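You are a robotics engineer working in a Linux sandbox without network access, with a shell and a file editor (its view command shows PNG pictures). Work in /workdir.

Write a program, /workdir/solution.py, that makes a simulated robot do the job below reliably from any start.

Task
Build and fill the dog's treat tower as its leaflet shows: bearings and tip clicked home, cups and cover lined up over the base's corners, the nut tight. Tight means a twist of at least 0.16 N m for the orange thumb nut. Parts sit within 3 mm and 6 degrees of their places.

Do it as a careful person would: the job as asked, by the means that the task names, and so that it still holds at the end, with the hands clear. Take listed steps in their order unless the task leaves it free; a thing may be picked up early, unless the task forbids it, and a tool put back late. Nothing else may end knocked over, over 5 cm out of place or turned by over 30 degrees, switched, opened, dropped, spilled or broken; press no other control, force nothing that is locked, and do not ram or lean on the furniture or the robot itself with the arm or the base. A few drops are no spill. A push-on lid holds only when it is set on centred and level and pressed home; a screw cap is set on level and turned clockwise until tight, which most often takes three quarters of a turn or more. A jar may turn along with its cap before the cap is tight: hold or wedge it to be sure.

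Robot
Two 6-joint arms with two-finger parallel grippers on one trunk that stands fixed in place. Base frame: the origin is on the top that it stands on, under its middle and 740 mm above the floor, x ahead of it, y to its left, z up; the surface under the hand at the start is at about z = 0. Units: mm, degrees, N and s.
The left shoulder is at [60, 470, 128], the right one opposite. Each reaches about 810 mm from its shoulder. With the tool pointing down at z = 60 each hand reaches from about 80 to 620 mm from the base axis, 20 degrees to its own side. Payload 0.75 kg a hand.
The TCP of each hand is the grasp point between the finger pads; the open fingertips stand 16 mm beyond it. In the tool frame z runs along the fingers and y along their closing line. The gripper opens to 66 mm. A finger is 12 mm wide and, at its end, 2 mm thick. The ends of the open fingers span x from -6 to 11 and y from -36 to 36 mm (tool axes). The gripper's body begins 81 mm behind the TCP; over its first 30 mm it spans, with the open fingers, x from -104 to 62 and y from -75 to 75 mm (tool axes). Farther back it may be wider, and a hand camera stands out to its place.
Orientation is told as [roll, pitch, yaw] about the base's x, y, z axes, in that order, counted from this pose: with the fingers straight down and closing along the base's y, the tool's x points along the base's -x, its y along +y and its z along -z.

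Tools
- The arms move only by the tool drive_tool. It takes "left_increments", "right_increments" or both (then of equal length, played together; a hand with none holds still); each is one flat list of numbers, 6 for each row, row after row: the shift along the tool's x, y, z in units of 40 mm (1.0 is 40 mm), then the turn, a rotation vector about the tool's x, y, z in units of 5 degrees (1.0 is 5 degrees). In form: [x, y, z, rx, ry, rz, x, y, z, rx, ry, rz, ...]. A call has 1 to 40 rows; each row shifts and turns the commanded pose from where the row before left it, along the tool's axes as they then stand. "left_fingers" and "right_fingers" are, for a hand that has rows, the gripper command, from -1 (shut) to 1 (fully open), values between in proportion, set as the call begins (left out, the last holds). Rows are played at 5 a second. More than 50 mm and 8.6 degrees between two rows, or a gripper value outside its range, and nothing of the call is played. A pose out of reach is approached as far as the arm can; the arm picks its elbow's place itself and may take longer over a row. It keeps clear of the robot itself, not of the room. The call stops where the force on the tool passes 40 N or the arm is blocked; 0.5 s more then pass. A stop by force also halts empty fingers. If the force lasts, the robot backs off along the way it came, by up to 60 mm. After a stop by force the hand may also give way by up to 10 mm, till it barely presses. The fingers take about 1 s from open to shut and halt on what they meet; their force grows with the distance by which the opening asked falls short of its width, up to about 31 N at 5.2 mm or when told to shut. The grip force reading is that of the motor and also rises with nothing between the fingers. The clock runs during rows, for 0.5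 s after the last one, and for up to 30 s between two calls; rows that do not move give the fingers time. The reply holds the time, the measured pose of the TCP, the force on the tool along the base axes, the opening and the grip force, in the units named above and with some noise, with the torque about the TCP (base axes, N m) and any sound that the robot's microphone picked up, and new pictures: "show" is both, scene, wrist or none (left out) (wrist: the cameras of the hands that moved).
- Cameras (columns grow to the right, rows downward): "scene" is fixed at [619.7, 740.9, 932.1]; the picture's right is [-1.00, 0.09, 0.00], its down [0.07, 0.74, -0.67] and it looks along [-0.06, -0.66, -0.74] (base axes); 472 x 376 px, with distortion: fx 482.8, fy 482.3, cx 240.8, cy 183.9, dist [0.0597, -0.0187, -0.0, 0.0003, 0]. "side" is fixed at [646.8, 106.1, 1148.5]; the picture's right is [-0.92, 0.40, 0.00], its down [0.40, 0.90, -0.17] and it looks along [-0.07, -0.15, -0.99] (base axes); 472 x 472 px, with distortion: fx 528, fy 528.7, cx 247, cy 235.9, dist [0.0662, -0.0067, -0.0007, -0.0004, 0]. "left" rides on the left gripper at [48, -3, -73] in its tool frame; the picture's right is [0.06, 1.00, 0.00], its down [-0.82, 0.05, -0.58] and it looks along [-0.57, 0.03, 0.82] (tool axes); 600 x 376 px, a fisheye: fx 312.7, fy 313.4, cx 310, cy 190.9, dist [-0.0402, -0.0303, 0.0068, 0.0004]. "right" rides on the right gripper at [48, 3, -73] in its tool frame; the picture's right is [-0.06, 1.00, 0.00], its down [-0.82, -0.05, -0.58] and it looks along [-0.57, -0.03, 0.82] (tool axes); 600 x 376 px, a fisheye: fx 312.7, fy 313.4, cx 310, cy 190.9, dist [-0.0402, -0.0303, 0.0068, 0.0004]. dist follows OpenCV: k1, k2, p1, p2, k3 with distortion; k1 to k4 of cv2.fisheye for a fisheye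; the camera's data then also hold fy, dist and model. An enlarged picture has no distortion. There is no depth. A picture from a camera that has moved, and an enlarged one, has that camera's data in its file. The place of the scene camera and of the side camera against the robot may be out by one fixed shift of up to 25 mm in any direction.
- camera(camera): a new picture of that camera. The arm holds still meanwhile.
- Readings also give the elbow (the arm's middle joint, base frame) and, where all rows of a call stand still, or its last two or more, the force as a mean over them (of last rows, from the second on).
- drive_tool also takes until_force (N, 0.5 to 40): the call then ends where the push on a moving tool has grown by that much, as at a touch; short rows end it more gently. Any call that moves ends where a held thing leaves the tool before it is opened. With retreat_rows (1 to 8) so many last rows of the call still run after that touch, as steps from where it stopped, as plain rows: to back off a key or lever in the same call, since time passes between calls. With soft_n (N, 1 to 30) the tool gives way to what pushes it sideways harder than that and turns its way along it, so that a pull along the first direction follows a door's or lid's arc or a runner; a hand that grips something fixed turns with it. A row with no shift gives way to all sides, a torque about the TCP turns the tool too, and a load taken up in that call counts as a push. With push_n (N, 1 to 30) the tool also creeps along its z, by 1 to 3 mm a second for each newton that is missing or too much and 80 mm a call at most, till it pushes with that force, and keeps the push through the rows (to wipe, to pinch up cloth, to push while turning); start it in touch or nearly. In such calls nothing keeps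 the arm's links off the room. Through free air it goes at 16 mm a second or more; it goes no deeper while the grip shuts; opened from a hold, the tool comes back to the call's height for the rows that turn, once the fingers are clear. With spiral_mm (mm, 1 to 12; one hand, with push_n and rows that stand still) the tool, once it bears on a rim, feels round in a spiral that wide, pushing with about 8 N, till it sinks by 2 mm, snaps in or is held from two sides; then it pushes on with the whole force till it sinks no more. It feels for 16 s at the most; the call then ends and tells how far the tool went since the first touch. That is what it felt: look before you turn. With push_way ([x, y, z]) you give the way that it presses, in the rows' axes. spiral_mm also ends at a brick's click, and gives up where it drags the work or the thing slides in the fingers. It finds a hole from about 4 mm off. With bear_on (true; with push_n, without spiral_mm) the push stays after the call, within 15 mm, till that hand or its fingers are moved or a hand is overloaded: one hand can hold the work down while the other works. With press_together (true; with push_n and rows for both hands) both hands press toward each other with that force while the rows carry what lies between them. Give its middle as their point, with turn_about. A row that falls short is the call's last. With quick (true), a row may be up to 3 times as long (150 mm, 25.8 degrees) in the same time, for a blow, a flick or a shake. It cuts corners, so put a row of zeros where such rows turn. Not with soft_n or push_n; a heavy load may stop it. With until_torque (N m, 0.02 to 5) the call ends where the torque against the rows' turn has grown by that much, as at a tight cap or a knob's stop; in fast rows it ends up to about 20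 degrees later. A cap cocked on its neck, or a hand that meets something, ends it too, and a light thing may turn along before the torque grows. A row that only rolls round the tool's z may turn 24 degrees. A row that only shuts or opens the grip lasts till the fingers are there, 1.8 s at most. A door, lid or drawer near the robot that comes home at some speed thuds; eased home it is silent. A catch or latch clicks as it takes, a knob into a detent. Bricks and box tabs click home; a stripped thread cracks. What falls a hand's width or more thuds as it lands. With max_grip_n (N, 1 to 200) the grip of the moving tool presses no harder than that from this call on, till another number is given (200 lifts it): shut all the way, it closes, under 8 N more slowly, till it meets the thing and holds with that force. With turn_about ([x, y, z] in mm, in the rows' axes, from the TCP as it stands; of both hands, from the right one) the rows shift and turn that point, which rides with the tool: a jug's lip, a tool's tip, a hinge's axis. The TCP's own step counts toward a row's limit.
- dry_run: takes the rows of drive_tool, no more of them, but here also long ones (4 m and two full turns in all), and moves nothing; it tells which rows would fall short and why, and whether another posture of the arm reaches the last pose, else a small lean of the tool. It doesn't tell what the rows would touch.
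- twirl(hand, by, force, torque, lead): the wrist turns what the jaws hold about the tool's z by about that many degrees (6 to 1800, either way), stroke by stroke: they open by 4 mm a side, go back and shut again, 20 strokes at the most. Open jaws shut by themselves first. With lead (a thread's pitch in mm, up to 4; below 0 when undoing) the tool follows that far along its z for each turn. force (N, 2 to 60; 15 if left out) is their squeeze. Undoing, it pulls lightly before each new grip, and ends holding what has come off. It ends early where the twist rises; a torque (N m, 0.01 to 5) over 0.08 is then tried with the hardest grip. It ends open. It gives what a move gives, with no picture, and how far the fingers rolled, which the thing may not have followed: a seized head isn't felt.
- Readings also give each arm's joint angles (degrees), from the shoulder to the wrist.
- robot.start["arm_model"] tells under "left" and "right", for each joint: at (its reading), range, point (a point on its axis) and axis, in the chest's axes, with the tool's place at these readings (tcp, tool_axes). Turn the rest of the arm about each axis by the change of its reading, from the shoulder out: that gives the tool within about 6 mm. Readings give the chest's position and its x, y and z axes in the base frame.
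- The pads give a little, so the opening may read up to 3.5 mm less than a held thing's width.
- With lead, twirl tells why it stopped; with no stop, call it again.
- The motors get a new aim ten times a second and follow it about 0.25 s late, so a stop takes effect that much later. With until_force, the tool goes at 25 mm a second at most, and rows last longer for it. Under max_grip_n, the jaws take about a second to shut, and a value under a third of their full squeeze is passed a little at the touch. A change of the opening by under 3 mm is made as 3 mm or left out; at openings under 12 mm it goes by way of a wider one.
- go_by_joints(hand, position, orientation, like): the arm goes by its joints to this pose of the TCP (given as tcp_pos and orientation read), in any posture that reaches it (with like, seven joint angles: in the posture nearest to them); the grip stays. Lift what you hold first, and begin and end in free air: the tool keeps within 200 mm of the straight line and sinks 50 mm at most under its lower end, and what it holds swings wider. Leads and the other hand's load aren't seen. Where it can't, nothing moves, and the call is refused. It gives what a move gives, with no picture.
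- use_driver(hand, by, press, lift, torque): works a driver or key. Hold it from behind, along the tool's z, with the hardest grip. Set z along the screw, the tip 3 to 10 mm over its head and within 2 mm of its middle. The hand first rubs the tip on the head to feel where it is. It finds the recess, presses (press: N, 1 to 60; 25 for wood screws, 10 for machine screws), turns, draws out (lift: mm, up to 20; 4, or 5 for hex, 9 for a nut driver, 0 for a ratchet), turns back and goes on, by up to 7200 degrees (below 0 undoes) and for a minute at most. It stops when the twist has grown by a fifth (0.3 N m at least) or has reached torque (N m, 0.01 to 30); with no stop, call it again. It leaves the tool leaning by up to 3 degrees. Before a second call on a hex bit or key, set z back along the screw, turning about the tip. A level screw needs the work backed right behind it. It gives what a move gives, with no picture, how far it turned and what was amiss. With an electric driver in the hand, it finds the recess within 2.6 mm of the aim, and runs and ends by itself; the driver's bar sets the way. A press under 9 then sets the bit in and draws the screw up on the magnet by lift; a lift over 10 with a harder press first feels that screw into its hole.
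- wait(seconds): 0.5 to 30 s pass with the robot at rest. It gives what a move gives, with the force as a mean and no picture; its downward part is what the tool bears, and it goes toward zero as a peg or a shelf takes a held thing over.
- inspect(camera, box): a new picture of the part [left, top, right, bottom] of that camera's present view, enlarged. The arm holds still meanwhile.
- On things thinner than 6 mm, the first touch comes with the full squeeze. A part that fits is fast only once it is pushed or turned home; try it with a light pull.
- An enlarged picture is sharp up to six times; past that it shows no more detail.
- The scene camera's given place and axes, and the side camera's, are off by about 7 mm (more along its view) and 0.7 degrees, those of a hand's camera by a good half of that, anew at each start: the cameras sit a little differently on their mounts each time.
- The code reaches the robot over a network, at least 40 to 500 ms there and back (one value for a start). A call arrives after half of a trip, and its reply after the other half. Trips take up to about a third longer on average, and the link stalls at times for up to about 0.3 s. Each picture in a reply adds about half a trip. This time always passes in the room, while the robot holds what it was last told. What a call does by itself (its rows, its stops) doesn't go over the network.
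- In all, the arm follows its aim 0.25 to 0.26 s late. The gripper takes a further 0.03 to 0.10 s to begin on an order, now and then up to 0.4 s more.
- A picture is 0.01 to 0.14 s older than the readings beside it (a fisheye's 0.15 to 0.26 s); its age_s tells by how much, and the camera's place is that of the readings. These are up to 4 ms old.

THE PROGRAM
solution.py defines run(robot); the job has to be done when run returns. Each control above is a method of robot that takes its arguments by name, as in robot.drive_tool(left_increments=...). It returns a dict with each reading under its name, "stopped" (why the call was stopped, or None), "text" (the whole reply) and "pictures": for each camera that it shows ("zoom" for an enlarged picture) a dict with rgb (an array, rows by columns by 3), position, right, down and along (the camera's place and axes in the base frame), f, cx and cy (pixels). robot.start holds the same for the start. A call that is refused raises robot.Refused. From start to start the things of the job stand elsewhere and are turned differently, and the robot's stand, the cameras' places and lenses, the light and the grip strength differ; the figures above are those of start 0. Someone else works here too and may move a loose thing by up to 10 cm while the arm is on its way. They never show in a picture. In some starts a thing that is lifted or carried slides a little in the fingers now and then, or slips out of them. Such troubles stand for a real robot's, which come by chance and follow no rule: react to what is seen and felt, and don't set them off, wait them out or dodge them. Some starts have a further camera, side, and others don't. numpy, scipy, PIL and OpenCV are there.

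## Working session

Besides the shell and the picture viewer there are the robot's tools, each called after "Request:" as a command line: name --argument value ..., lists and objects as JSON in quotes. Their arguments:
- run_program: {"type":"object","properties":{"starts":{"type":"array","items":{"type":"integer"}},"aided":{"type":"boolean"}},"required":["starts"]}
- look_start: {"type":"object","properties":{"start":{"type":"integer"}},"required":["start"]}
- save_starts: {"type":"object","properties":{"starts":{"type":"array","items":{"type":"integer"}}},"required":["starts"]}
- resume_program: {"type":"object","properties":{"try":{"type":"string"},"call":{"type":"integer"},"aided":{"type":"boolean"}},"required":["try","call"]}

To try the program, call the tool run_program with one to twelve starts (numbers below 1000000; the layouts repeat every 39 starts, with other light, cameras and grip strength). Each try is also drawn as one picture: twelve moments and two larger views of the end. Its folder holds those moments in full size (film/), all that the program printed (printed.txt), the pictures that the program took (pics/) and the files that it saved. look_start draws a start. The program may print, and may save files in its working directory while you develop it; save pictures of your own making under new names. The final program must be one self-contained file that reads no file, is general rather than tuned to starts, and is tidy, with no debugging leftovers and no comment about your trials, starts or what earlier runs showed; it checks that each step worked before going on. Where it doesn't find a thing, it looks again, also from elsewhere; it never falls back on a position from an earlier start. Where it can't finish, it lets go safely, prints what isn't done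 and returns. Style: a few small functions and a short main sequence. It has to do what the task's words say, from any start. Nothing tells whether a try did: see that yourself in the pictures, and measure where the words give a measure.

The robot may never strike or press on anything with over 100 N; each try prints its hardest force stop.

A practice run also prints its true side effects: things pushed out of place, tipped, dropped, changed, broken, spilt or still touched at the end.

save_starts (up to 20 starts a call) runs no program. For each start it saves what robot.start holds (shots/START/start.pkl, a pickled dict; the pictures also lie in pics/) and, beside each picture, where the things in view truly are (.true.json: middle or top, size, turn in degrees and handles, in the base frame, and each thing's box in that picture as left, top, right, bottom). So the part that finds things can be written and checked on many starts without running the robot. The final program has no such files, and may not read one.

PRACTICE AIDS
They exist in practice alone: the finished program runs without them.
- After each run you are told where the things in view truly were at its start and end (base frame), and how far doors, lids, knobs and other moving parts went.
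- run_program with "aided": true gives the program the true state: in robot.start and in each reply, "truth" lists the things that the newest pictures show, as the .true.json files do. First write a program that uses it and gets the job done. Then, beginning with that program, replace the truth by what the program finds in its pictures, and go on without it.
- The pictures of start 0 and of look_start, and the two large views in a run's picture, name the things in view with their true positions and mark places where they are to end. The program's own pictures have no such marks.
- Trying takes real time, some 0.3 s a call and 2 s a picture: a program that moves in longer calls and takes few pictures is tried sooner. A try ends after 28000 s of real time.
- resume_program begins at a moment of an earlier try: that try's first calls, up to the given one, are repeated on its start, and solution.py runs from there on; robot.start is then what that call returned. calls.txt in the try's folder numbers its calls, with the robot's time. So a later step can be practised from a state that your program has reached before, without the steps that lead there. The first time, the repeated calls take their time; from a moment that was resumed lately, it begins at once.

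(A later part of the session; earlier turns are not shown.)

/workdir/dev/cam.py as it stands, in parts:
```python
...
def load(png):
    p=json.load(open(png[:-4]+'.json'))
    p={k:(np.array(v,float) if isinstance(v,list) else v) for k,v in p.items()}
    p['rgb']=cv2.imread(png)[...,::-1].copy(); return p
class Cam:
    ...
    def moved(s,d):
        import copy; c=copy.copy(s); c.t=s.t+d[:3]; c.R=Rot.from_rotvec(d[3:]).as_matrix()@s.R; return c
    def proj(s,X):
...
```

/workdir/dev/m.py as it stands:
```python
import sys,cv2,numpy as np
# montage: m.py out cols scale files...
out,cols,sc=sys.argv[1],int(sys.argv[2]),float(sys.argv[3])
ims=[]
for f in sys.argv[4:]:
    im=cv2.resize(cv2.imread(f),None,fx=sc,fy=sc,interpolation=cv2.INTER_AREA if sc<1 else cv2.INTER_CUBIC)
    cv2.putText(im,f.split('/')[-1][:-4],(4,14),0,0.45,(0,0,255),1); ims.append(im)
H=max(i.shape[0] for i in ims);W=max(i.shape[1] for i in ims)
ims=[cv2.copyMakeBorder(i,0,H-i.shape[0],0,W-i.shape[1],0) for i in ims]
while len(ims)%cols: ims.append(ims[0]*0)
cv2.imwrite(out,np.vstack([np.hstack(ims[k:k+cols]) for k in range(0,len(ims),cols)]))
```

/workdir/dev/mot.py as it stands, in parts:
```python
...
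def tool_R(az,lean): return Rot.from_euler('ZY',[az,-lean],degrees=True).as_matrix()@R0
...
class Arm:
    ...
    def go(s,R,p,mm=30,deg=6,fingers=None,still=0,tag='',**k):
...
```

View /tmp/a.png

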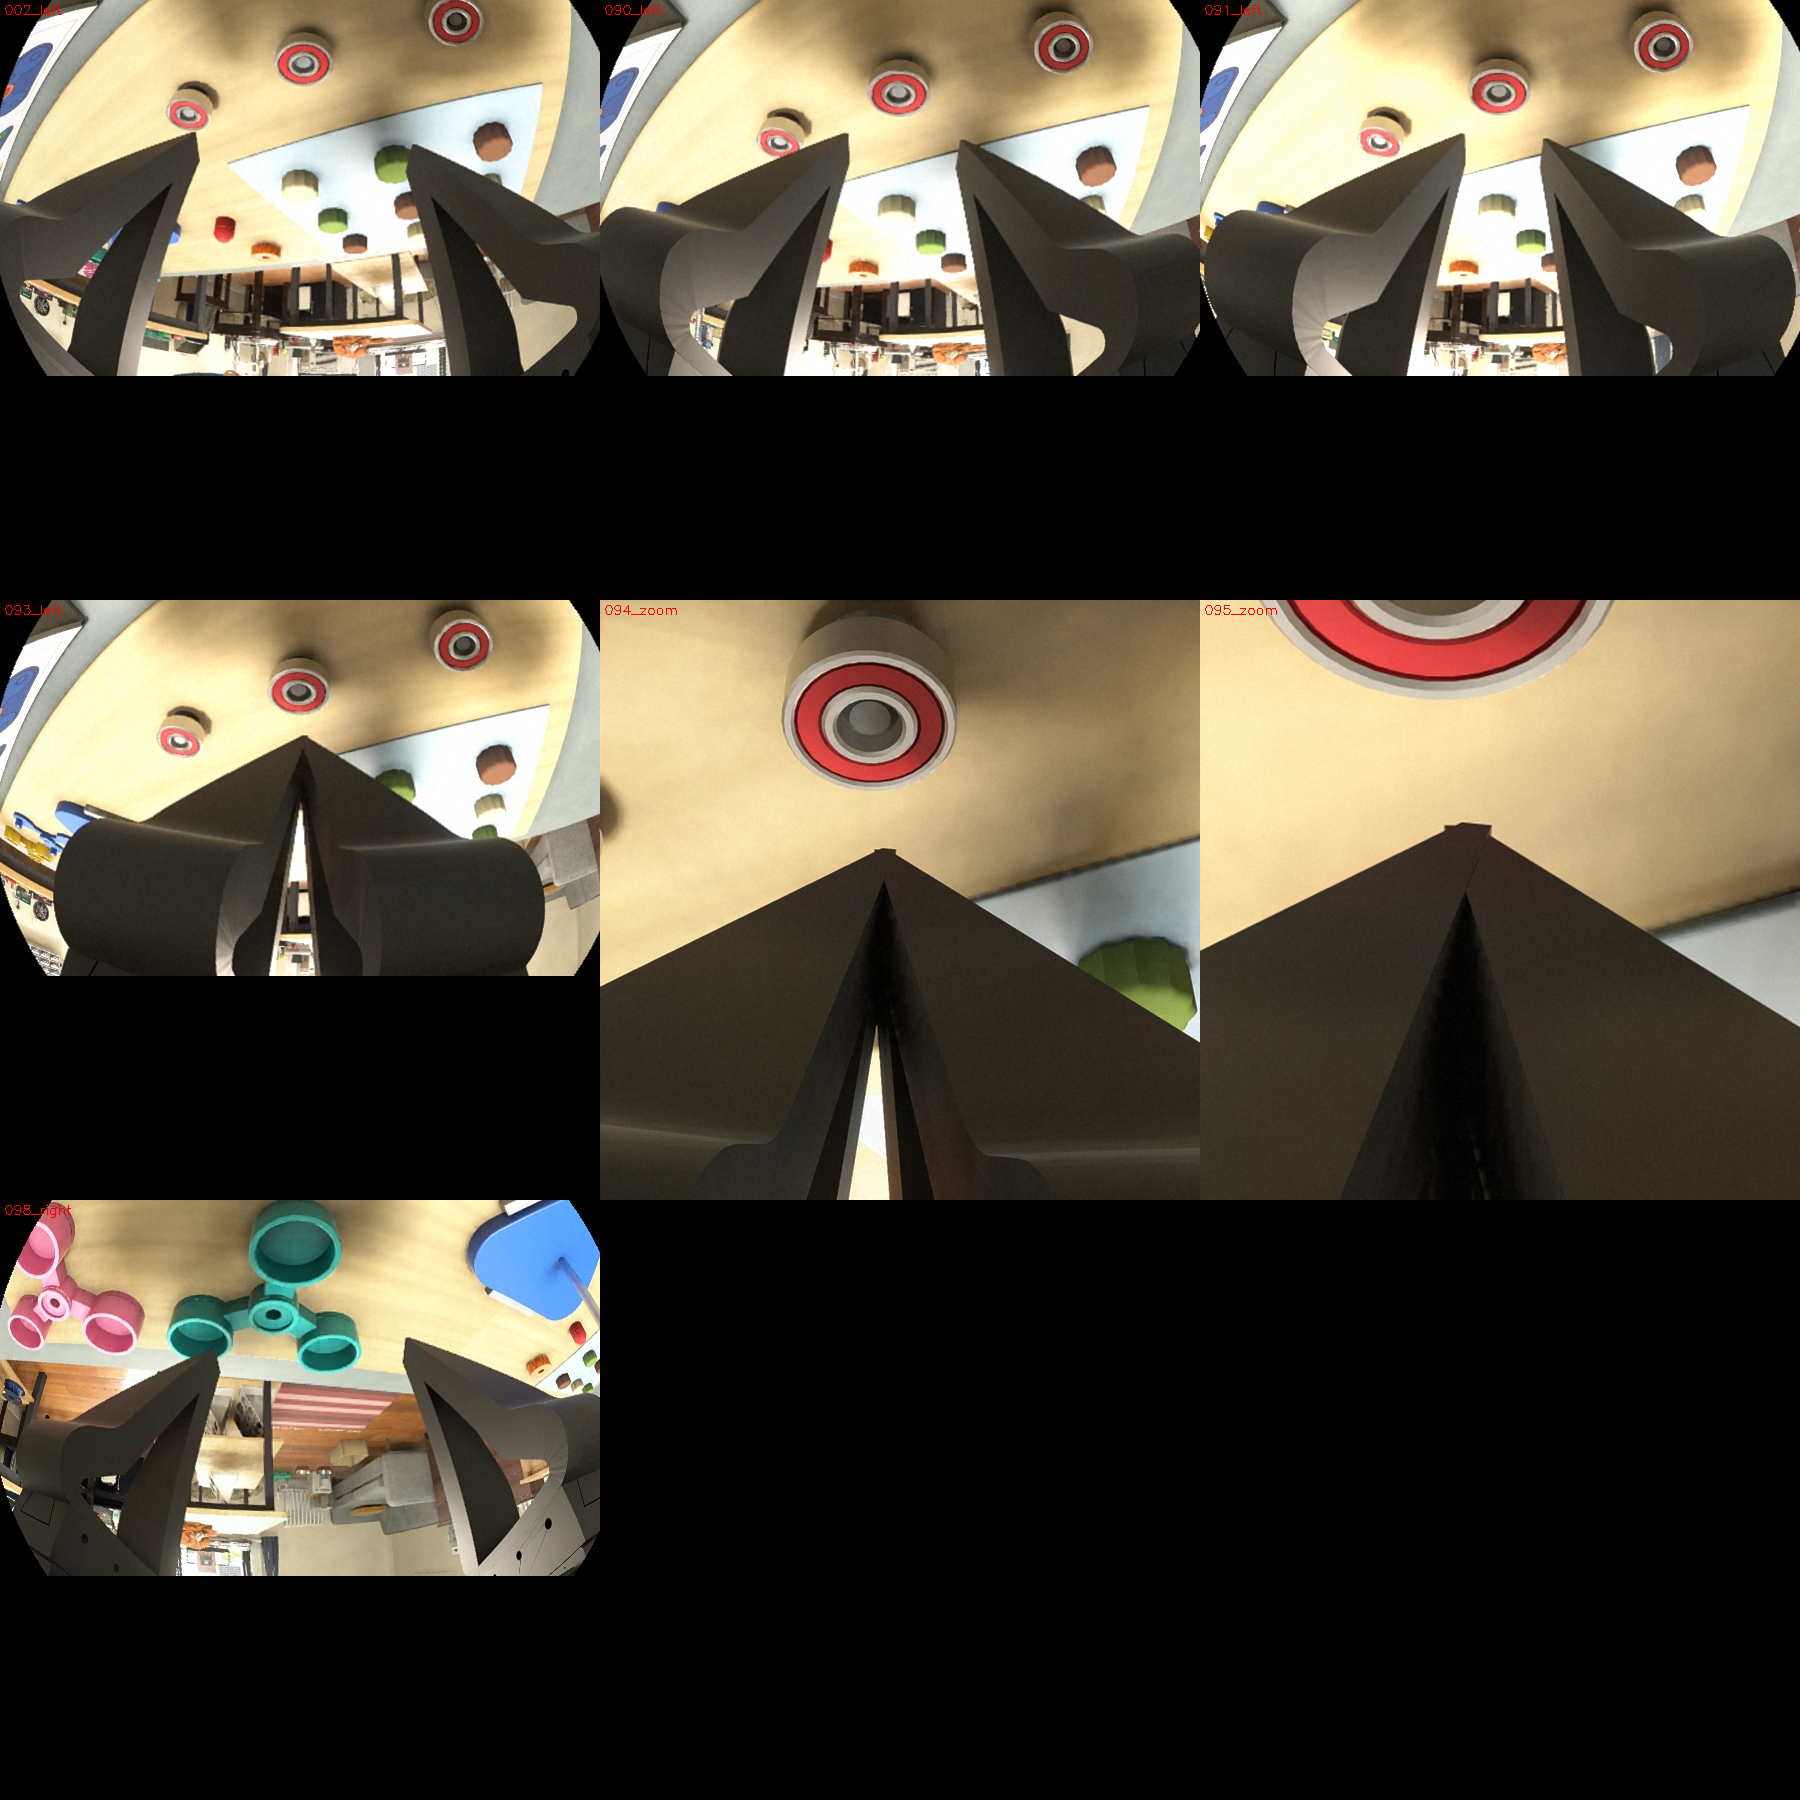

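```bash
cd /workdir
cat > /tmp/t.py <<'E'
import sys; sys.path.insert(0,'dev')
from cam import *
from scipy.optimize import least_squares
def pnp(f,obs):
    c=Cam(load(f))
    r=least_squares(lambda d:np.concatenate([c.moved(d).proj(X)-u for u,X in obs]),np.zeros(6))
    print(f,np.round(r.x[:3],1),np.round(np.degrees(r.x[3:]),1),np.round(r.fun,1))
    c2=c.moved(r.x); return c,c2
P='runs/005_start4/pics/'
c,c2=pnp(P+'002_left.png',[((188,114),(430,180,22)),((304,62),(430,240,22)),((456,20),(430,300,22)),((299,188),(515,195,24)),((493,144),(515,315,24)),((332,224),(570,195,24)),((355,246),(625,195,24))])
tcp=np.array([429.6,241.8,70.3]); print('tcp err',c2.t+c2.R@c.R.T@(tcp-c.t)-tcp)
c,c2=pnp(P+'098_right.png',[((295,47),(565,-170,29)),((199,133),(637,-211.6,29)),((329,153),(637,-128.4,29)),((273,118),(613,-170,28)),((53,104),(613,-315,28)),((113,133),(637,-273.4,29)),((561,64),(505,-9,21))])
tcp=np.array([565.2,-169.1,84.9]); print('tcp err',c2.t+c2.R@c.R.T@(tcp-c.t)-tcp)
E
python3 /tmp/t.py; cat runs/005_start4/pics/094_zoom.json; cat runs/005_start4/pics/093_left.json
```

```text
runs/005_start4/pics/002_left.png [ 1.8 -3.6  2.8] [ 0.6 -0.9  1.8] [ 0.  -0.7  0.5 -0.2 -0.7 -0.8  0.5  3.2  0.   1.   0.3 -0.9 -0.7 -1.7]
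tcp err [ 3.55985501 -1.10340079  3.48891709]
runs/005_start4/pics/098_right.png [-10.5  -2.1  17. ] [ 1.6 -0.7 -0.2] [ 0.3  3.7  0.5  3.7  0.1 -0.9  0.4 -1.   1.  -1.3 -2.9 -3.2  0.6 -2.4]
tcp err [-9.78722842 -1.16901135 18.54701215]
{"position": [363.0, 276.6, 110.2], "right": [0.4523, 0.8918, -0.0067], "down": [0.46, -0.2269, 0.8584], "along": [0.764, -0.3914, -0.5129], "f": 836.2, "cx": 299.8, "cy": 397.9, "age_s": 0.199}{"position": [363.0, 276.6, 110.2], "right": [0.4523, 0.8918, -0.0067], "down": [0.46, -0.2269, 0.8584], "along": [0.764, -0.3913, -0.513], "f": 312.7, "cx": 310.0, "cy": 190.9, "fy": 313.4, "dist": [-0.0402, -0.0303, 0.0068, 0.0004], "model": "fisheye", "age_s": 0.199}
```

```bash
cd /workdir; (grep -v '^import json' dev/cam.py | sed '/^def load/,/return p$/d'; cat dev/mot.py) > /tmp/head.py; (echo 'import numpy as np,cv2,pickle'; cat /tmp/head.py) > solution.py; cat >> solution.py <<'E'
def zoom(robot,name,cam,X,rad):
    X=np.array(X,float); pts=X+rad*np.array([cam.R[:,0],-cam.R[:,0],cam.R[:,1],-cam.R[:,1]])
    uv=cam.proj(pts); h,w=cam.rgb.shape[:2]
    b=[max(0,int(uv[:,0].min())),max(0,int(uv[:,1].min())),min(w,int(uv[:,0].max())),min(h,int(uv[:,1].max()))]
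    return robot.inspect(camera=name,box=b)['pictures']['zoom']
def run(robot):
    L=Arm(robot,'left'); Rr=Arm(robot,'right'); log=[]
    def view(A,name,X,rad,az,lean,back):
        R=tool_R(az,lean); p=np.array(X,float)-R[:,2]*back
        top=max(A.p[2],p[2],170)
        A.go(A.R,np.array([*A.p[:2],top])); A.go(R,np.array([*p[:2],top]))
        r=A.go(R,p,still=2,show='wrist',tag=name)
        z=zoom(robot,A.h,Cam(r['pictures'][A.h]),X,rad)
        log.append(dict(name=name,hand=A.h,r=r,zoom=z))
    for name,X,rad,az,lean,back in [('yellow',(467,-315,20),85,20,0,90),('yellow',(467,-315,20),85,-20,30,70),('pink',(613,-315,20),85,20,25,90),('teal',(613,-170,20),85,30,30,60),('teal',(613,-170,25),30,0,30,50),
        ('cover',(467,-170,15),85,30,10,70),('cover',(467,-170,15),85,60,35,60),('cover',(467,-170,15),30,30,25,60),('base',(505,-9,50),100,45,25,130),('rod',(505,-9,115),25,45,30,50),('base',(505,-9,50),100,70,40,130)]:
        view(Rr,name,X,rad,az,lean,back)
    Rr.go(tool_R(20,20),(450,-330,220))
    for name,X,rad,az,lean,back in [('bearing',(430,240,20),25,-30,10,50),('bearing',(430,240,20),25,-30,35,50),('treat',(570,255,20),25,-25,20,50),('nut',(614,106,15),30,-35,35,55),('nut',(614,106,15),30,-55,45,60),('tip',(550,106,20),25,-35,28,55),('tip',(550,106,20),25,-55,45,55),
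        ('base',(505,-9,50),100,-45,25,130),('rod',(505,-9,115),25,-45,35,50),('base',(505,-9,50),100,-70,45,130)]:
        view(L,name,X,rad,az,lean,back)
    pickle.dump(log,open('log.pkl','wb'))
E
```

```text
(no output)
```

Request:
run_program --starts '[4]'

```text
start 4: the program ran to its end; ended at 108 s after 85 calls; force stops 0; side effects: none; picture: runs/006_start4/film.png
truly, at the start (base frame, mm): cup tier middle [601.0, -170.0, 19.0], turned 90.0 degrees; liver treat middle [625.0, 195.0, 17.0], turned 90.0 degrees; liver treat middle [570.0, 255.0, 17.0], turned 140.0 degrees; liver treat middle [515.0, 315.0, 17.0], turned -170.0 degrees; cup tier middle [455.0, -315.0, 19.0], turned 90.0 degrees; spinach treat middle [570.0, 195.0, 17.0], turned 115.0 degrees; spinach treat middle [515.0, 255.0, 17.0], turned 165.0 degrees; spinach treat middle [625.0, 315.0, 17.0], turned -145.0 degrees; cup tier middle [601.0, -315.0, 19.0], turned 90.0 degrees; oat treat middle [515.0, 195.0, 17.0], turned 140.0 degrees; oat treat middle [625.0, 255.0, 17.0], turned -170.0 degrees; oat treat middle [570.0, 315.0, 17.0], turned -120.0 degrees; treat tower cover middle [455.0, -170.0, 17.0], turned 90.0 degrees; skate bearing middle [430.0, 180.0, 19.0], turned 90.0 degrees; skate bearing middle [430.0, 240.0, 19.0], turned 90.0 degrees; skate bearing middle [430.0, 300.0, 19.0], turned 90.0 degrees
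truly, at the end (base frame, mm): cup tier middle [601.0, -170.0, 19.0], turned 90.0 degrees; liver treat middle [625.0, 195.0, 17.0], turned 90.0 degrees; liver treat middle [570.0, 255.0, 17.0], turned 140.0 degrees; liver treat middle [515.0, 315.0, 17.0], turned -170.0 degrees; cup tier middle [455.0, -315.0, 19.0], turned 90.0 degrees; spinach treat middle [570.0, 195.0, 17.0], turned 115.0 degrees; spinach treat middle [515.0, 255.0, 17.0], turned 165.0 degrees; spinach treat middle [625.0, 315.0, 17.0], turned -145.0 degrees; cup tier middle [601.0, -315.0, 19.0], turned 90.0 degrees; oat treat middle [515.0, 195.0, 17.0], turned 140.0 degrees; oat treat middle [625.0, 255.0, 17.0], turned -170.0 degrees; oat treat middle [570.0, 315.0, 17.0], turned -120.0 degrees; treat tower cover middle [435.0, -148.0, 17.0], turned 91.0 degrees; skate bearing middle [430.0, 180.0, 19.0], turned 90.0 degrees; skate bearing middle [430.0, 240.0, 19.0], turned 90.0 degrees; skate bearing middle [430.0, 300.0, 19.0], turned 90.0 degrees
w 66.0 q [25.7, 31.7, 0.0, 69.0, 28.1, 44.1, -43.7] 
nut left t 85.1 cmd [589.7 140.8  57.4] err [ 0.5  0.5 -2.4] rot [ 1.  -0.2 -0.2] F [0.8, 0.4, 1.3] w 66.0 q [25.6, 37.2, 0.0, 79.0, 42.2, 30.1, -60.7] 
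 left t 86.9 cmd [589.7 140.8 170. ] err [ -0.6   1.5 -24.2] rot [1.9 1.7 0.1] F [1.1, -1.1, -2.3] w 66.0 q [25.6, 31.5, 0.0, 70.1, 28.9, 43.7, -44.0] 
 left t 88.5 cmd [528.8 120.8 170. ] err [ -0.9   0.9 -16.8] rot [ 1.6  1.1 -0.1] F [0.2, -0.1, -1.0] w 66.0 q [37.2, 28.8, 0.0, 66.9, -1.8, 58.2, 2.5] 
tip left t 90.4 cmd [528.8 120.8  68.6] err [-0.2  1.4 -1.6] rot [ 0.9 -0.1 -0.1] F [0.6, 0.3, 1.6] w 66.0 q [37.2, 32.3, 0.0, 78.3, -2.5, 41.9, 3.2] 
 left t 92.1 cmd [528.8 120.8 170. ] err [ -0.7   2.  -23.7] rot [2.2 1.5 0.2] F [1.0, -1.3, -2.3] w 66.0 q [37.2, 29.3, 0.0, 67.2, -2.2, 58.1, 2.9] 
 left t 93.8 cmd [527.7 137.9 170. ] err [  0.2   0.8 -18.1] rot [ 1.8  0.9 -0.3] F [5.3, -3.8, -0.3] w 66.0 q [29.4, 20.6, 0.0, 86.8, 29.8, 36.4, -44.6] 
tip left t 95.7 cmd [527.7 137.9  58.9] err [-0.1  0.9 -0.3] rot [ 0.8 -0.4 -0.3] F [0.2, -0.1, 1.1] w 66.0 q [29.3, 27.8, 0.0, 95.5, 50.5, 22.8, -67.9] 
 left t 97.5 cmd [527.7 137.9 170. ] err [ -0.7   2.  -22.1] rot [1.8 1.3 0.1] F [1.2, -0.3, -1.8] w 66.0 q [29.4, 20.6, 0.0, 87.5, 30.0, 35.8, -44.4] 
 left t 99.1 cmd [466.2  29.8 170. ] err [-1.9  1.4 -8.9] rot [ 1.3 -0.3 -0.3] F [-3.7, 4.0, -1.5] w 66.0 q [48.0, 33.4, 0.0, 57.0, -2.3, 65.4, 3.0] 
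base left t 100.3 cmd [466.2  29.8 167.8] err [-1.1  1.4 -7.6] rot [ 1.4 -0.3 -0.2] F [-3.3, 3.5, -0.3] w 66.0 q [48.0, 33.6, 0.0, 56.8, -2.5, 65.5, 3.1] 
 left t 101.5 cmd [466.2  29.8 170. ] err [-1.   1.4 -9.8] rot [ 1.4 -0.3 -0.2] F [-2.5, 3.9, -1.0] w 66.0 q [48.0, 33.6, 0.0, 56.8, -2.5, 65.5, 3.1] 
 left t 102.6 cmd [484.7  11.3 170. ] err [ -1.5   0.4 -16.9] rot [ 2.1  0.6 -0.5] F [3.4, -3.2, 0.4] w 66.0 q [48.0, 33.7, 0.0, 61.0, -2.9, 52.3, 3.3] 
rod left t 103.8 cmd [484.7  11.3 156. ] err [ -1.1   0.7 -12.8] rot [ 1.8  0.3 -0.5] F [2.7, -1.9, 0.8] w 66.0 q [47.9, 33.7, 0.0, 63.0, -2.9, 50.0, 3.3] 
 left t 105.2 cmd [484.7  11.3 170. ] err [ -1.2   1.4 -18.7] rot [ 2.2  0.6 -0.4] F [-1.1, 1.1, -2.4] w 66.0 q [47.9, 33.7, 0.0, 61.3, -2.9, 52.1, 3.3] 
 left t 106.8 cmd [473.6  77.4 170. ] err [  2.    0.9 -18.6] rot [2.1 0.4 0.2] F [5.0, -4.2, -0.9] w 66.0 q [35.7, 21.7, 0.0, 85.2, 35.2, 41.1, -54.7] 
base left t 108.1 cmd [473.6  77.4 141.9] err [-0.9  0.9 -3.6] rot [ 0.9 -0.4 -0.1] F [0.3, 0.9, 1.2] w 66.0 q [35.7, 21.7, 0.0, 88.5, 39.3, 37.7, -59.6]
```

```bash
cd /workdir; ls runs/006_start4; python3 dev/m.py /tmp/a.png 4 0.75 $(ls runs/006_start4/pics/*zoom.png | head -11)
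```

```text
calls.txt
film
film.png
log.pkl
pics
printed.txt
solution.py
```

View /tmp/a.png

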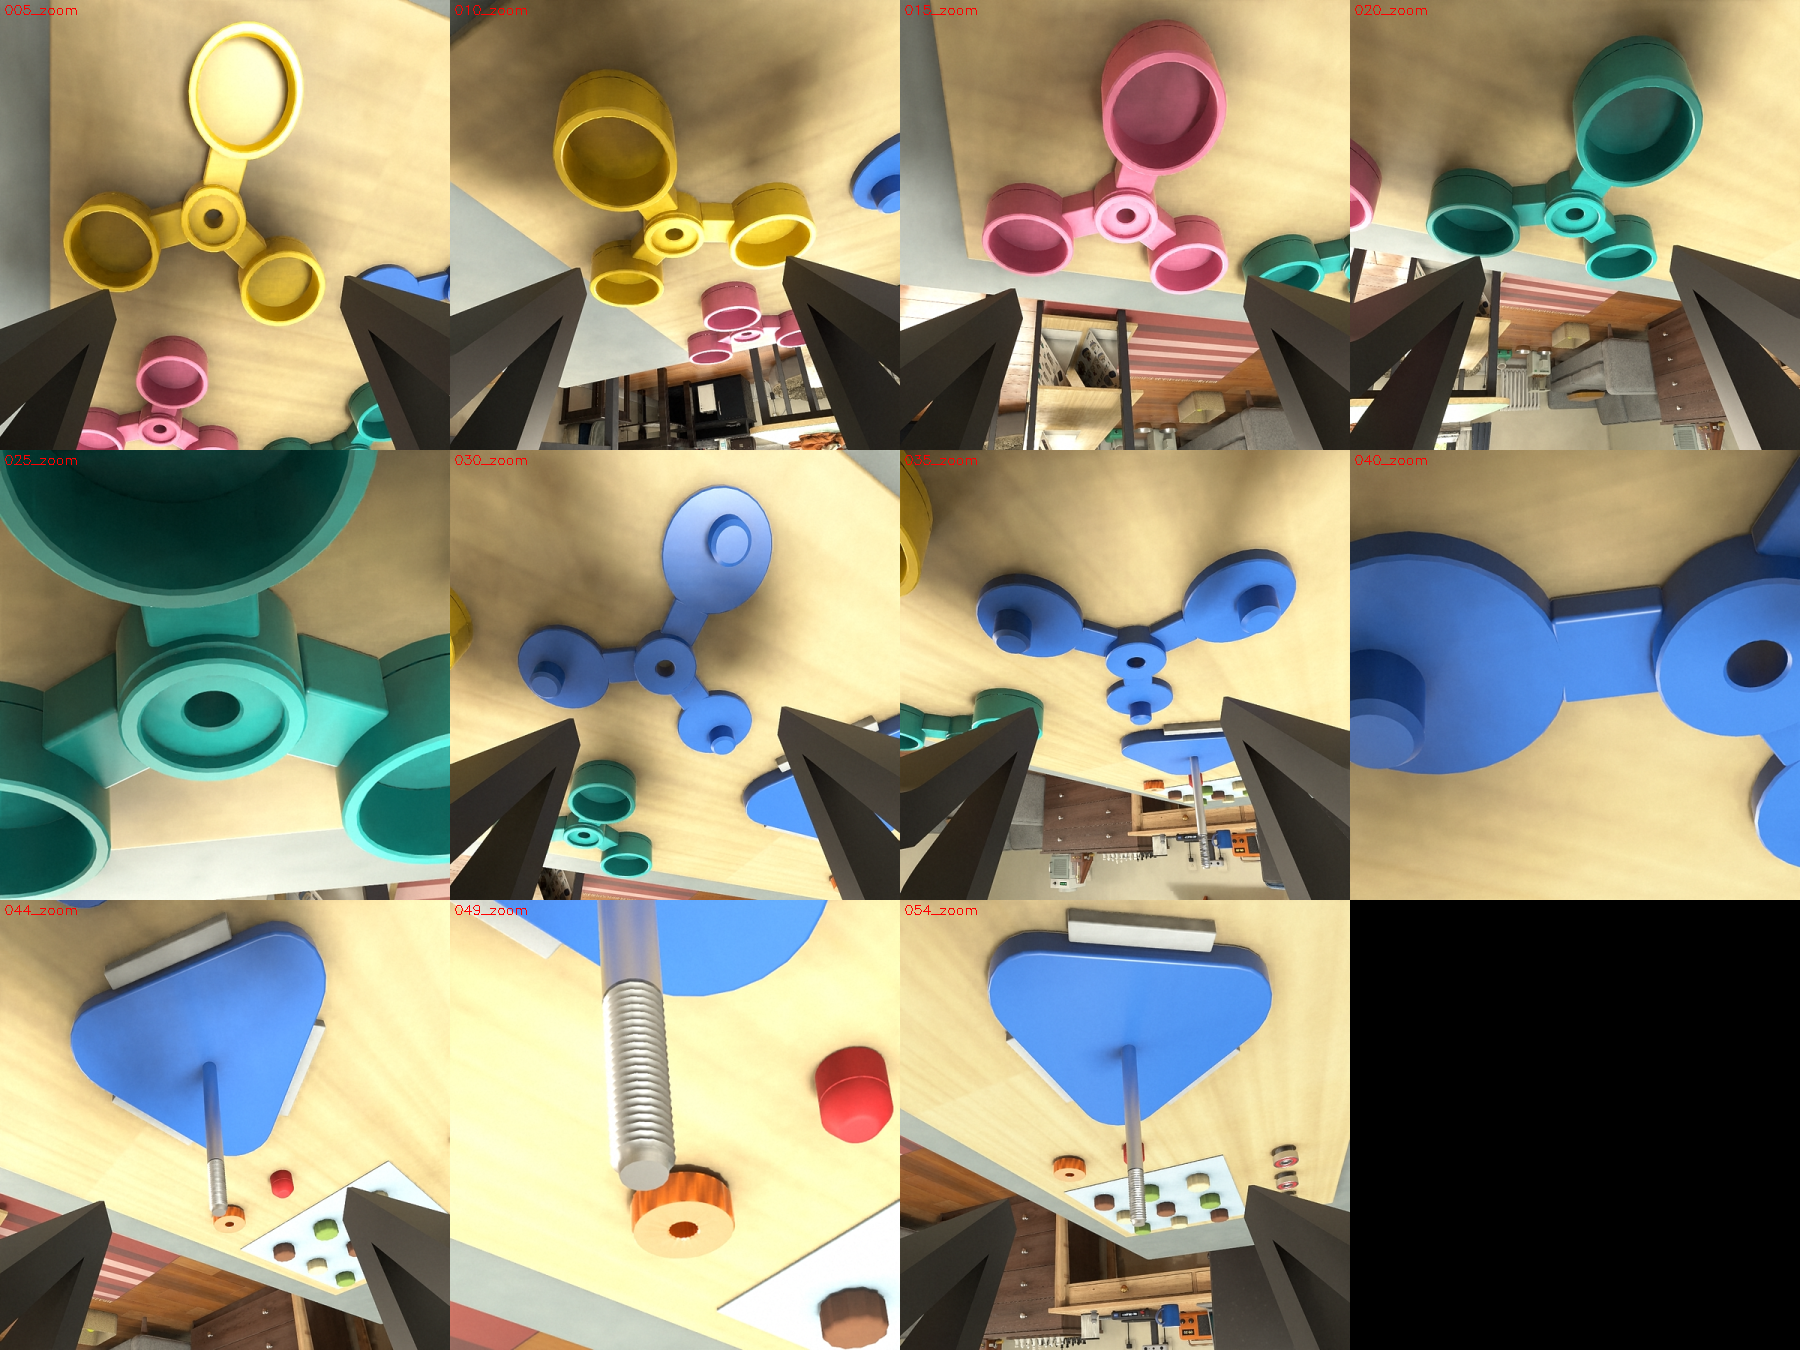

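```bash
cd /workdir; python3 dev/m.py /tmp/a.png 4 0.75 $(ls runs/006_start4/pics/*zoom.png | tail -10 | head -8); ls runs/006_start4/pics/*zoom.png | tail -10 | tr '\n' ' '
```

```text
runs/006_start4/pics/060_zoom.png runs/006_start4/pics/065_zoom.png runs/006_start4/pics/070_zoom.png runs/006_start4/pics/075_zoom.png runs/006_start4/pics/080_zoom.png runs/006_start4/pics/085_zoom.png runs/006_start4/pics/090_zoom.png runs/006_start4/pics/095_zoom.png runs/006_start4/pics/099_zoom.png runs/006_start4/pics/104_zoom.png 
```

View /tmp/a.png

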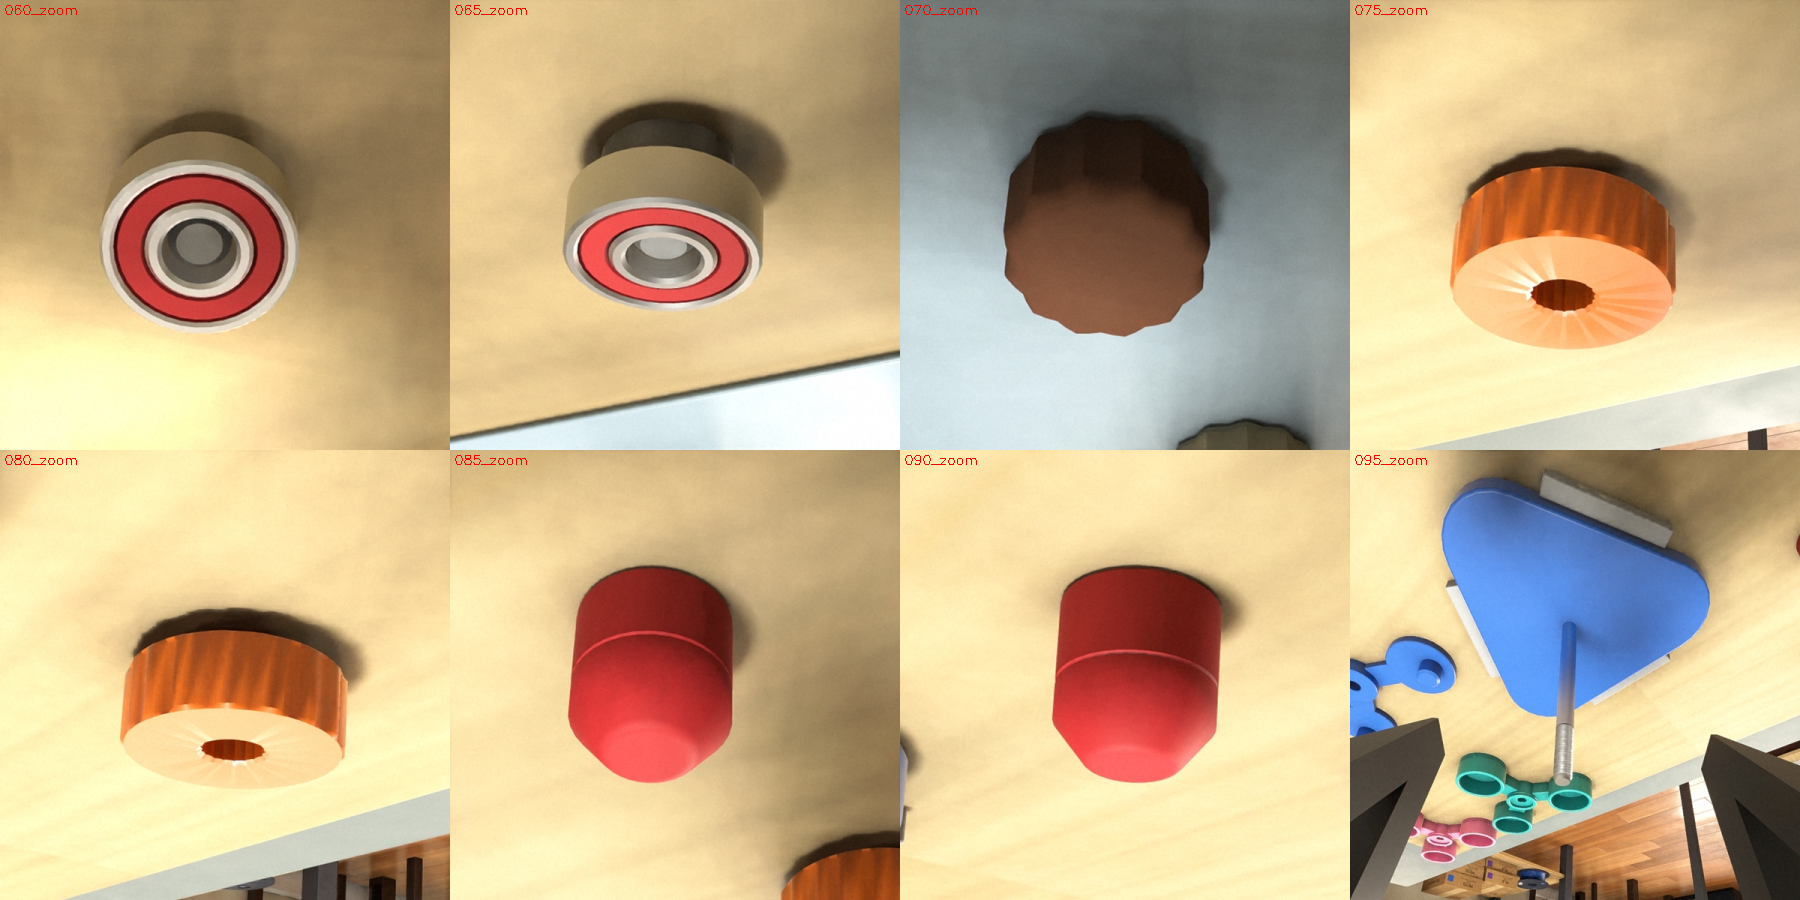

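```bash
cd /workdir
cat > dev/kin.py <<'E'
import numpy as np
from scipy.spatial.transform import Rotation as Rot
R0=np.diag([-1.,1,-1])
def tool_R(az,lean): return Rot.from_euler('ZY',[az,-lean],degrees=True).as_matrix()@R0
def T_(R,p):
    T=np.eye(4); T[:3,:3]=R; T[:3,3]=p; return T
def readT(r,h): return T_(Rot.from_euler('xyz',r[h+'_orientation'],degrees=True).as_matrix()@R0, r[h+'_tcp_pos'])
def readq(r,h): return np.radians(np.delete(r[h+'_joint angles'],2))
def diff(A,B): return np.r_[B[:3,3]-A[:3,3],Rot.from_matrix(B[:3,:3]@A[:3,:3].T).as_rotvec()]
class Kin:
    def __init__(s,m,chest=(0,0,128)):
        k=[0,1,3,4,5,6]; s.q0=np.radians(m['at'])[k]; s.pt=np.array(m['point'])[k]+chest; ax=np.array(m['axis'])[k]; s.ax=ax/np.linalg.norm(ax,axis=1)[:,None]
        u,_,v=np.linalg.svd(np.array(m['tool_axes']).T); s.T0=T_(u@v,np.array(m['tcp'])+chest); s.range=np.radians(m['range'])[k]
    def fk(s,q,jac=False):
        T=np.eye(4); A=[];P=[]
        Rs=Rot.from_rotvec(s.ax*(q-s.q0)[:,None]).as_matrix()
        for R,a,p in zip(Rs,s.ax,s.pt):
            A.append(T[:3,:3]@a); P.append(T[:3,:3]@p+T[:3,3]); T=T@T_(R,p-R@p)
        T=T@s.T0
        if not jac: return T
        A=np.array(A);P=np.array(P); s.A,s.P=A,P
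        return T,np.vstack([np.cross(A,T[:3,3]-P).T,A.T])
    def ik(s,T,q):
        q=np.array(q)
        for _ in range(30):
            F,J=s.fk(q,True); d=np.linalg.solve(J,diff(F,T)); m=np.abs(d).max(); q=q+d*min(1,0.3/max(m,1e-9))
            if m<1e-6: break
        return q
E
(echo 'import pickle'; cat dev/kin.py) > solution.py; cat >> solution.py <<'E'
def rows(A,B,mm=30,deg=6):
    w=Rot.from_matrix(A[:3,:3].T@B[:3,:3]).as_rotvec(); d=B[:3,3]-A[:3,3]
    n=max(1,int(np.ceil(max(np.linalg.norm(d)/mm,np.degrees(np.linalg.norm(w))/deg))))
    out=[]
    for i in range(n):
        R=A[:3,:3]@Rot.from_rotvec(w*i/n).as_matrix()
        out+=list(R.T@d/n/40)+list(np.degrees(w)/n/5)
    return [float(x) for x in out]
def run(robot):
    log=[]; rng=np.random.default_rng(0)
    for h,sg in (('right',1),('left',-1)):
        K=Kin(robot.start['arm_model'][h])
        C=readT(robot.start,h)
        def go(T,tag,**k):
            nonlocal C
            r=robot.drive_tool(**{h+'_increments':rows(C,T,**k)+[0.]*12}); C=T
            log.append((h,tag,T,{k:v for k,v in r.items() if k!='pictures'}))
        go(T_(tool_R(20*sg,20),(450,-250*sg,260)),'init')
        for site,az,lean in (((490,-200*sg,130),30,28),((490,-40*sg,180),45,30)):
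            T=T_(tool_R(az*sg,lean),site)
            r=robot.go_by_joints(hand=h,position=list(site),orientation=[0,-lean,az*sg]); C=T
            log.append((h,'joints',T,{k:v for k,v in r.items() if k!='pictures'})); print(r['text'][:300])
            q0=K.ik(T,readq(r,h))
            for s in (1,-1,1,-1):
                go(K.fk(q0+np.radians(2.5)*s*np.array([1,1,-1,1,1,1])),'big')
            for s in np.r_[np.arange(-2.25,2.6,0.25),np.arange(2.25,-2.6,-0.25)]:
                go(K.fk(q0+np.radians(s)*np.array([1,1,-1,1,1,1])),'sweep')
        go(T_(tool_R(20*sg,20),(450,-300*sg,260)),'away')
    pickle.dump((robot.start['arm_model'],log),open('log.pkl','wb'))
E
```

```text
(no output)
```

Request:
run_program --starts '[4,7]'

```text
start 4: the program ran to its end; ended at 242 s after 184 calls; force stops 0; side effects: none; picture: runs/007_start4/film.png
truly, at the start (base frame, mm): cup tier middle [601.0, -170.0, 19.0], turned 90.0 degrees; liver treat middle [625.0, 195.0, 17.0], turned 90.0 degrees; liver treat middle [570.0, 255.0, 17.0], turned 140.0 degrees; liver treat middle [515.0, 315.0, 17.0], turned -170.0 degrees; cup tier middle [455.0, -315.0, 19.0], turned 90.0 degrees; spinach treat middle [570.0, 195.0, 17.0], turned 115.0 degrees; spinach treat middle [515.0, 255.0, 17.0], turned 165.0 degrees; spinach treat middle [625.0, 315.0, 17.0], turned -145.0 degrees; cup tier middle [601.0, -315.0, 19.0], turned 90.0 degrees; oat treat middle [515.0, 195.0, 17.0], turned 140.0 degrees; oat treat middle [625.0, 255.0, 17.0], turned -170.0 degrees; oat treat middle [570.0, 315.0, 17.0], turned -120.0 degrees; treat tower cover middle [455.0, -170.0, 17.0], turned 90.0 degrees; skate bearing middle [430.0, 180.0, 19.0], turned 90.0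 degrees; skate bearing middle [430.0, 240.0, 19.0], turned 90.0 degrees; skate bearing middle [430.0, 300.0, 19.0], turned 90.0 degrees
truly, at the end (base frame, mm): cup tier middle [601.0, -170.0, 19.0], turned 90.0 degrees; liver treat middle [625.0, 195.0, 17.0], turned 90.0 degrees; liver treat middle [570.0, 255.0, 17.0], turned 140.0 degrees; liver treat middle [515.0, 315.0, 17.0], turned -170.0 degrees; cup tier middle [455.0, -315.0, 19.0], turned 90.0 degrees; spinach treat middle [570.0, 195.0, 17.0], turned 115.0 degrees; spinach treat middle [515.0, 255.0, 17.0], turned 165.0 degrees; spinach treat middle [625.0, 315.0, 17.0], turned -145.0 degrees; cup tier middle [601.0, -315.0, 19.0], turned 90.0 degrees; oat treat middle [515.0, 195.0, 17.0], turned 140.0 degrees; oat treat middle [625.0, 255.0, 17.0], turned -170.0 degrees; oat treat middle [570.0, 315.0, 17.0], turned -120.0 degrees; treat tower cover middle [455.0, -170.0, 17.0], turned 90.0 degrees; skate bearing middle [430.0, 180.0, 19.0], turned 90.0 degrees; skate bearing middle [430.0, 240.0, 19.0], turned 90.0 degrees; skate bearing middle [430.0, 300.0, 19.0], turned 90.0 degrees
time_s: 3.7
left_tcp_pos: [380.1, 641.3, 218.2]
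left_orientation: [-0.8, 1.5, 0.2]
left_force: [1.1, 0.6, 0.0]
left_torque: [-0.03, 0.05, 0.0]
left_width: 66.0
left_grip_force: 0.0
left_joint angles: [-28.1, 1.8, 0.0, 89.7, -0.1, 90.2, -27.9]
left_elbow: [121.2, 503.0, 426.1]
right_tcp_pos: [489.9, 
time_s: 61.0
left_tcp_pos: [379.9, 641.7, 218.2]
left_orientation: [-0.7, 1.5, 0.2]
left_force: [0.6, -0.1, 0.5]
left_torque: [0.01, 0.0, 0.0]
left_width: 66.0
left_grip_force: 0.0
left_joint angles: [-28.1, 1.8, 0.0, 89.8, -0.1, 90.1, -28.0]
left_elbow: [120.9, 502.2, 426.1]
right_tcp_pos: [487.8, 
time_s: 125.7
left_tcp_pos: [489.6, 201.9, 126.3]
left_orientation: [0.3, -27.1, -29.7]
left_force: [-0.5, -0.2, 2.3]
left_torque: [0.05, 0.04, 0.04]
left_width: 66.0
left_grip_force: 0.0
left_joint angles: [32.6, 14.5, 0.0, 94.9, -2.4, 43.6, 4.3]
left_elbow: [172.0, 399.2, 403.9]
right_tcp_pos: [45
time_s: 183.2
left_tcp_pos: [487.7, 41.4, 169.6]
left_orientation: [0.3, -28.9, -45.3]
left_force: [-4.3, 4.1, -1.4]
left_torque: [-0.06, -0.11, -0.05]
left_width: 66.0
left_grip_force: 0.0
left_joint angles: [45.1, 31.9, 0.0, 59.5, -0.3, 59.7, -0.1]
left_elbow: [207.0, 321.9, 350.9]
right_tcp_pos:

start 7: the program ran to its end; ended at 252 s after 184 calls; force stops 0; side effects: none; picture: runs/007_start7/film.png
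truly, at the start (base frame, mm): cup tier middle [601.0, -170.0, 19.0], turned 90.0 degrees; liver treat middle [625.0, 195.0, 17.0], turned 90.0 degrees; liver treat middle [570.0, 255.0, 17.0], turned 140.0 degrees; liver treat middle [515.0, 315.0, 17.0], turned -170.0 degrees; cup tier middle [455.0, -315.0, 19.0], turned 90.0 degrees; spinach treat middle [570.0, 195.0, 17.0], turned 115.0 degrees; spinach treat middle [515.0, 255.0, 17.0], turned 165.0 degrees; spinach treat middle [625.0, 315.0, 17.0], turned -145.0 degrees; cup tier middle [601.0, -315.0, 19.0], turned 90.0 degrees; oat treat middle [515.0, 195.0, 17.0], turned 140.0 degrees; oat treat middle [625.0, 255.0, 17.0], turned -170.0 degrees; oat treat middle [570.0, 315.0, 17.0], turned -120.0 degrees; treat tower cover middle [455.0, -170.0, 17.0], turned 90.0 degrees; skate bearing middle [430.0, 180.0, 19.0], turned 90.0 degrees; skate bearing middle [430.0, 240.0, 19.0], turned 90.0 degrees; skate bearing middle [430.0, 300.0, 19.0], turned 90.0 degrees
truly, at the end (base frame, mm): cup tier middle [601.0, -170.0, 19.0], turned 90.0 degrees; liver treat middle [625.0, 195.0, 17.0], turned 90.0 degrees; liver treat middle [570.0, 255.0, 17.0], turned 140.0 degrees; liver treat middle [515.0, 315.0, 17.0], turned -170.0 degrees; cup tier middle [455.0, -315.0, 19.0], turned 90.0 degrees; spinach treat middle [570.0, 195.0, 17.0], turned 115.0 degrees; spinach treat middle [515.0, 255.0, 17.0], turned 165.0 degrees; spinach treat middle [625.0, 315.0, 17.0], turned -145.0 degrees; cup tier middle [601.0, -315.0, 19.0], turned 90.0 degrees; oat treat middle [515.0, 195.0, 17.0], turned 140.0 degrees; oat treat middle [625.0, 255.0, 17.0], turned -170.0 degrees; oat treat middle [570.0, 315.0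, 17.0], turned -120.0 degrees; treat tower cover middle [455.0, -170.0, 17.0], turned 90.0 degrees; skate bearing middle [430.0, 180.0, 19.0], turned 90.0 degrees; skate bearing middle [430.0, 240.0, 19.0], turned 90.0 degrees; skate bearing middle [430.0, 300.0, 19.0], turned 90.0 degrees
time_s: 3.6
left_tcp_pos: [380.0, 641.4, 211.9]
left_orientation: [-0.7, 1.4, 0.2]
left_force: [-0.2, -0.5, 0.0]
left_torque: [-0.07, 0.08, -0.03]
left_width: 65.9
left_grip_force: 0.0
left_joint angles: [-28.1, 1.8, 0.0, 91.0, -0.1, 88.9, -28.0]
left_elbow: [121.0, 502.0, 425.9]
right_tcp_pos: [489
time_s: 63.3
left_tcp_pos: [380.4, 641.4, 211.9]
left_orientation: [-0.5, 1.4, 0.1]
left_force: [1.7, -0.9, 0.7]
left_torque: [-0.03, 0.02, 0.01]
left_width: 65.9
left_grip_force: 0.0
left_joint angles: [-28.0, 1.8, 0.0, 90.9, -0.2, 88.8, -27.9]
left_elbow: [121.0, 502.0, 425.9]
right_tcp_pos: [488.
time_s: 130.3
left_tcp_pos: [489.8, 201.5, 126.8]
left_orientation: [0.0, -27.2, -29.9]
left_force: [0.4, -1.0, 1.3]
left_torque: [0.11, 0.05, 0.01]
left_width: 65.9
left_grip_force: 0.1
left_joint angles: [32.5, 14.4, 0.0, 94.9, -1.8, 43.6, 3.6]
left_elbow: [171.9, 399.0, 403.9]
right_tcp_pos: [452
time_s: 190.1
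left_tcp_pos: [487.4, 40.7, 169.9]
left_orientation: [0.2, -28.9, -45.1]
left_force: [-4.7, 5.3, -2.0]
left_torque: [-0.09, -0.04, 0.01]
left_width: 65.9
left_grip_force: 0.0
left_joint angles: [45.2, 32.0, 0.0, 59.2, -0.3, 60.0, 0.2]
left_elbow: [208.1, 321.1, 351.1]
right_tcp_pos: [4
```

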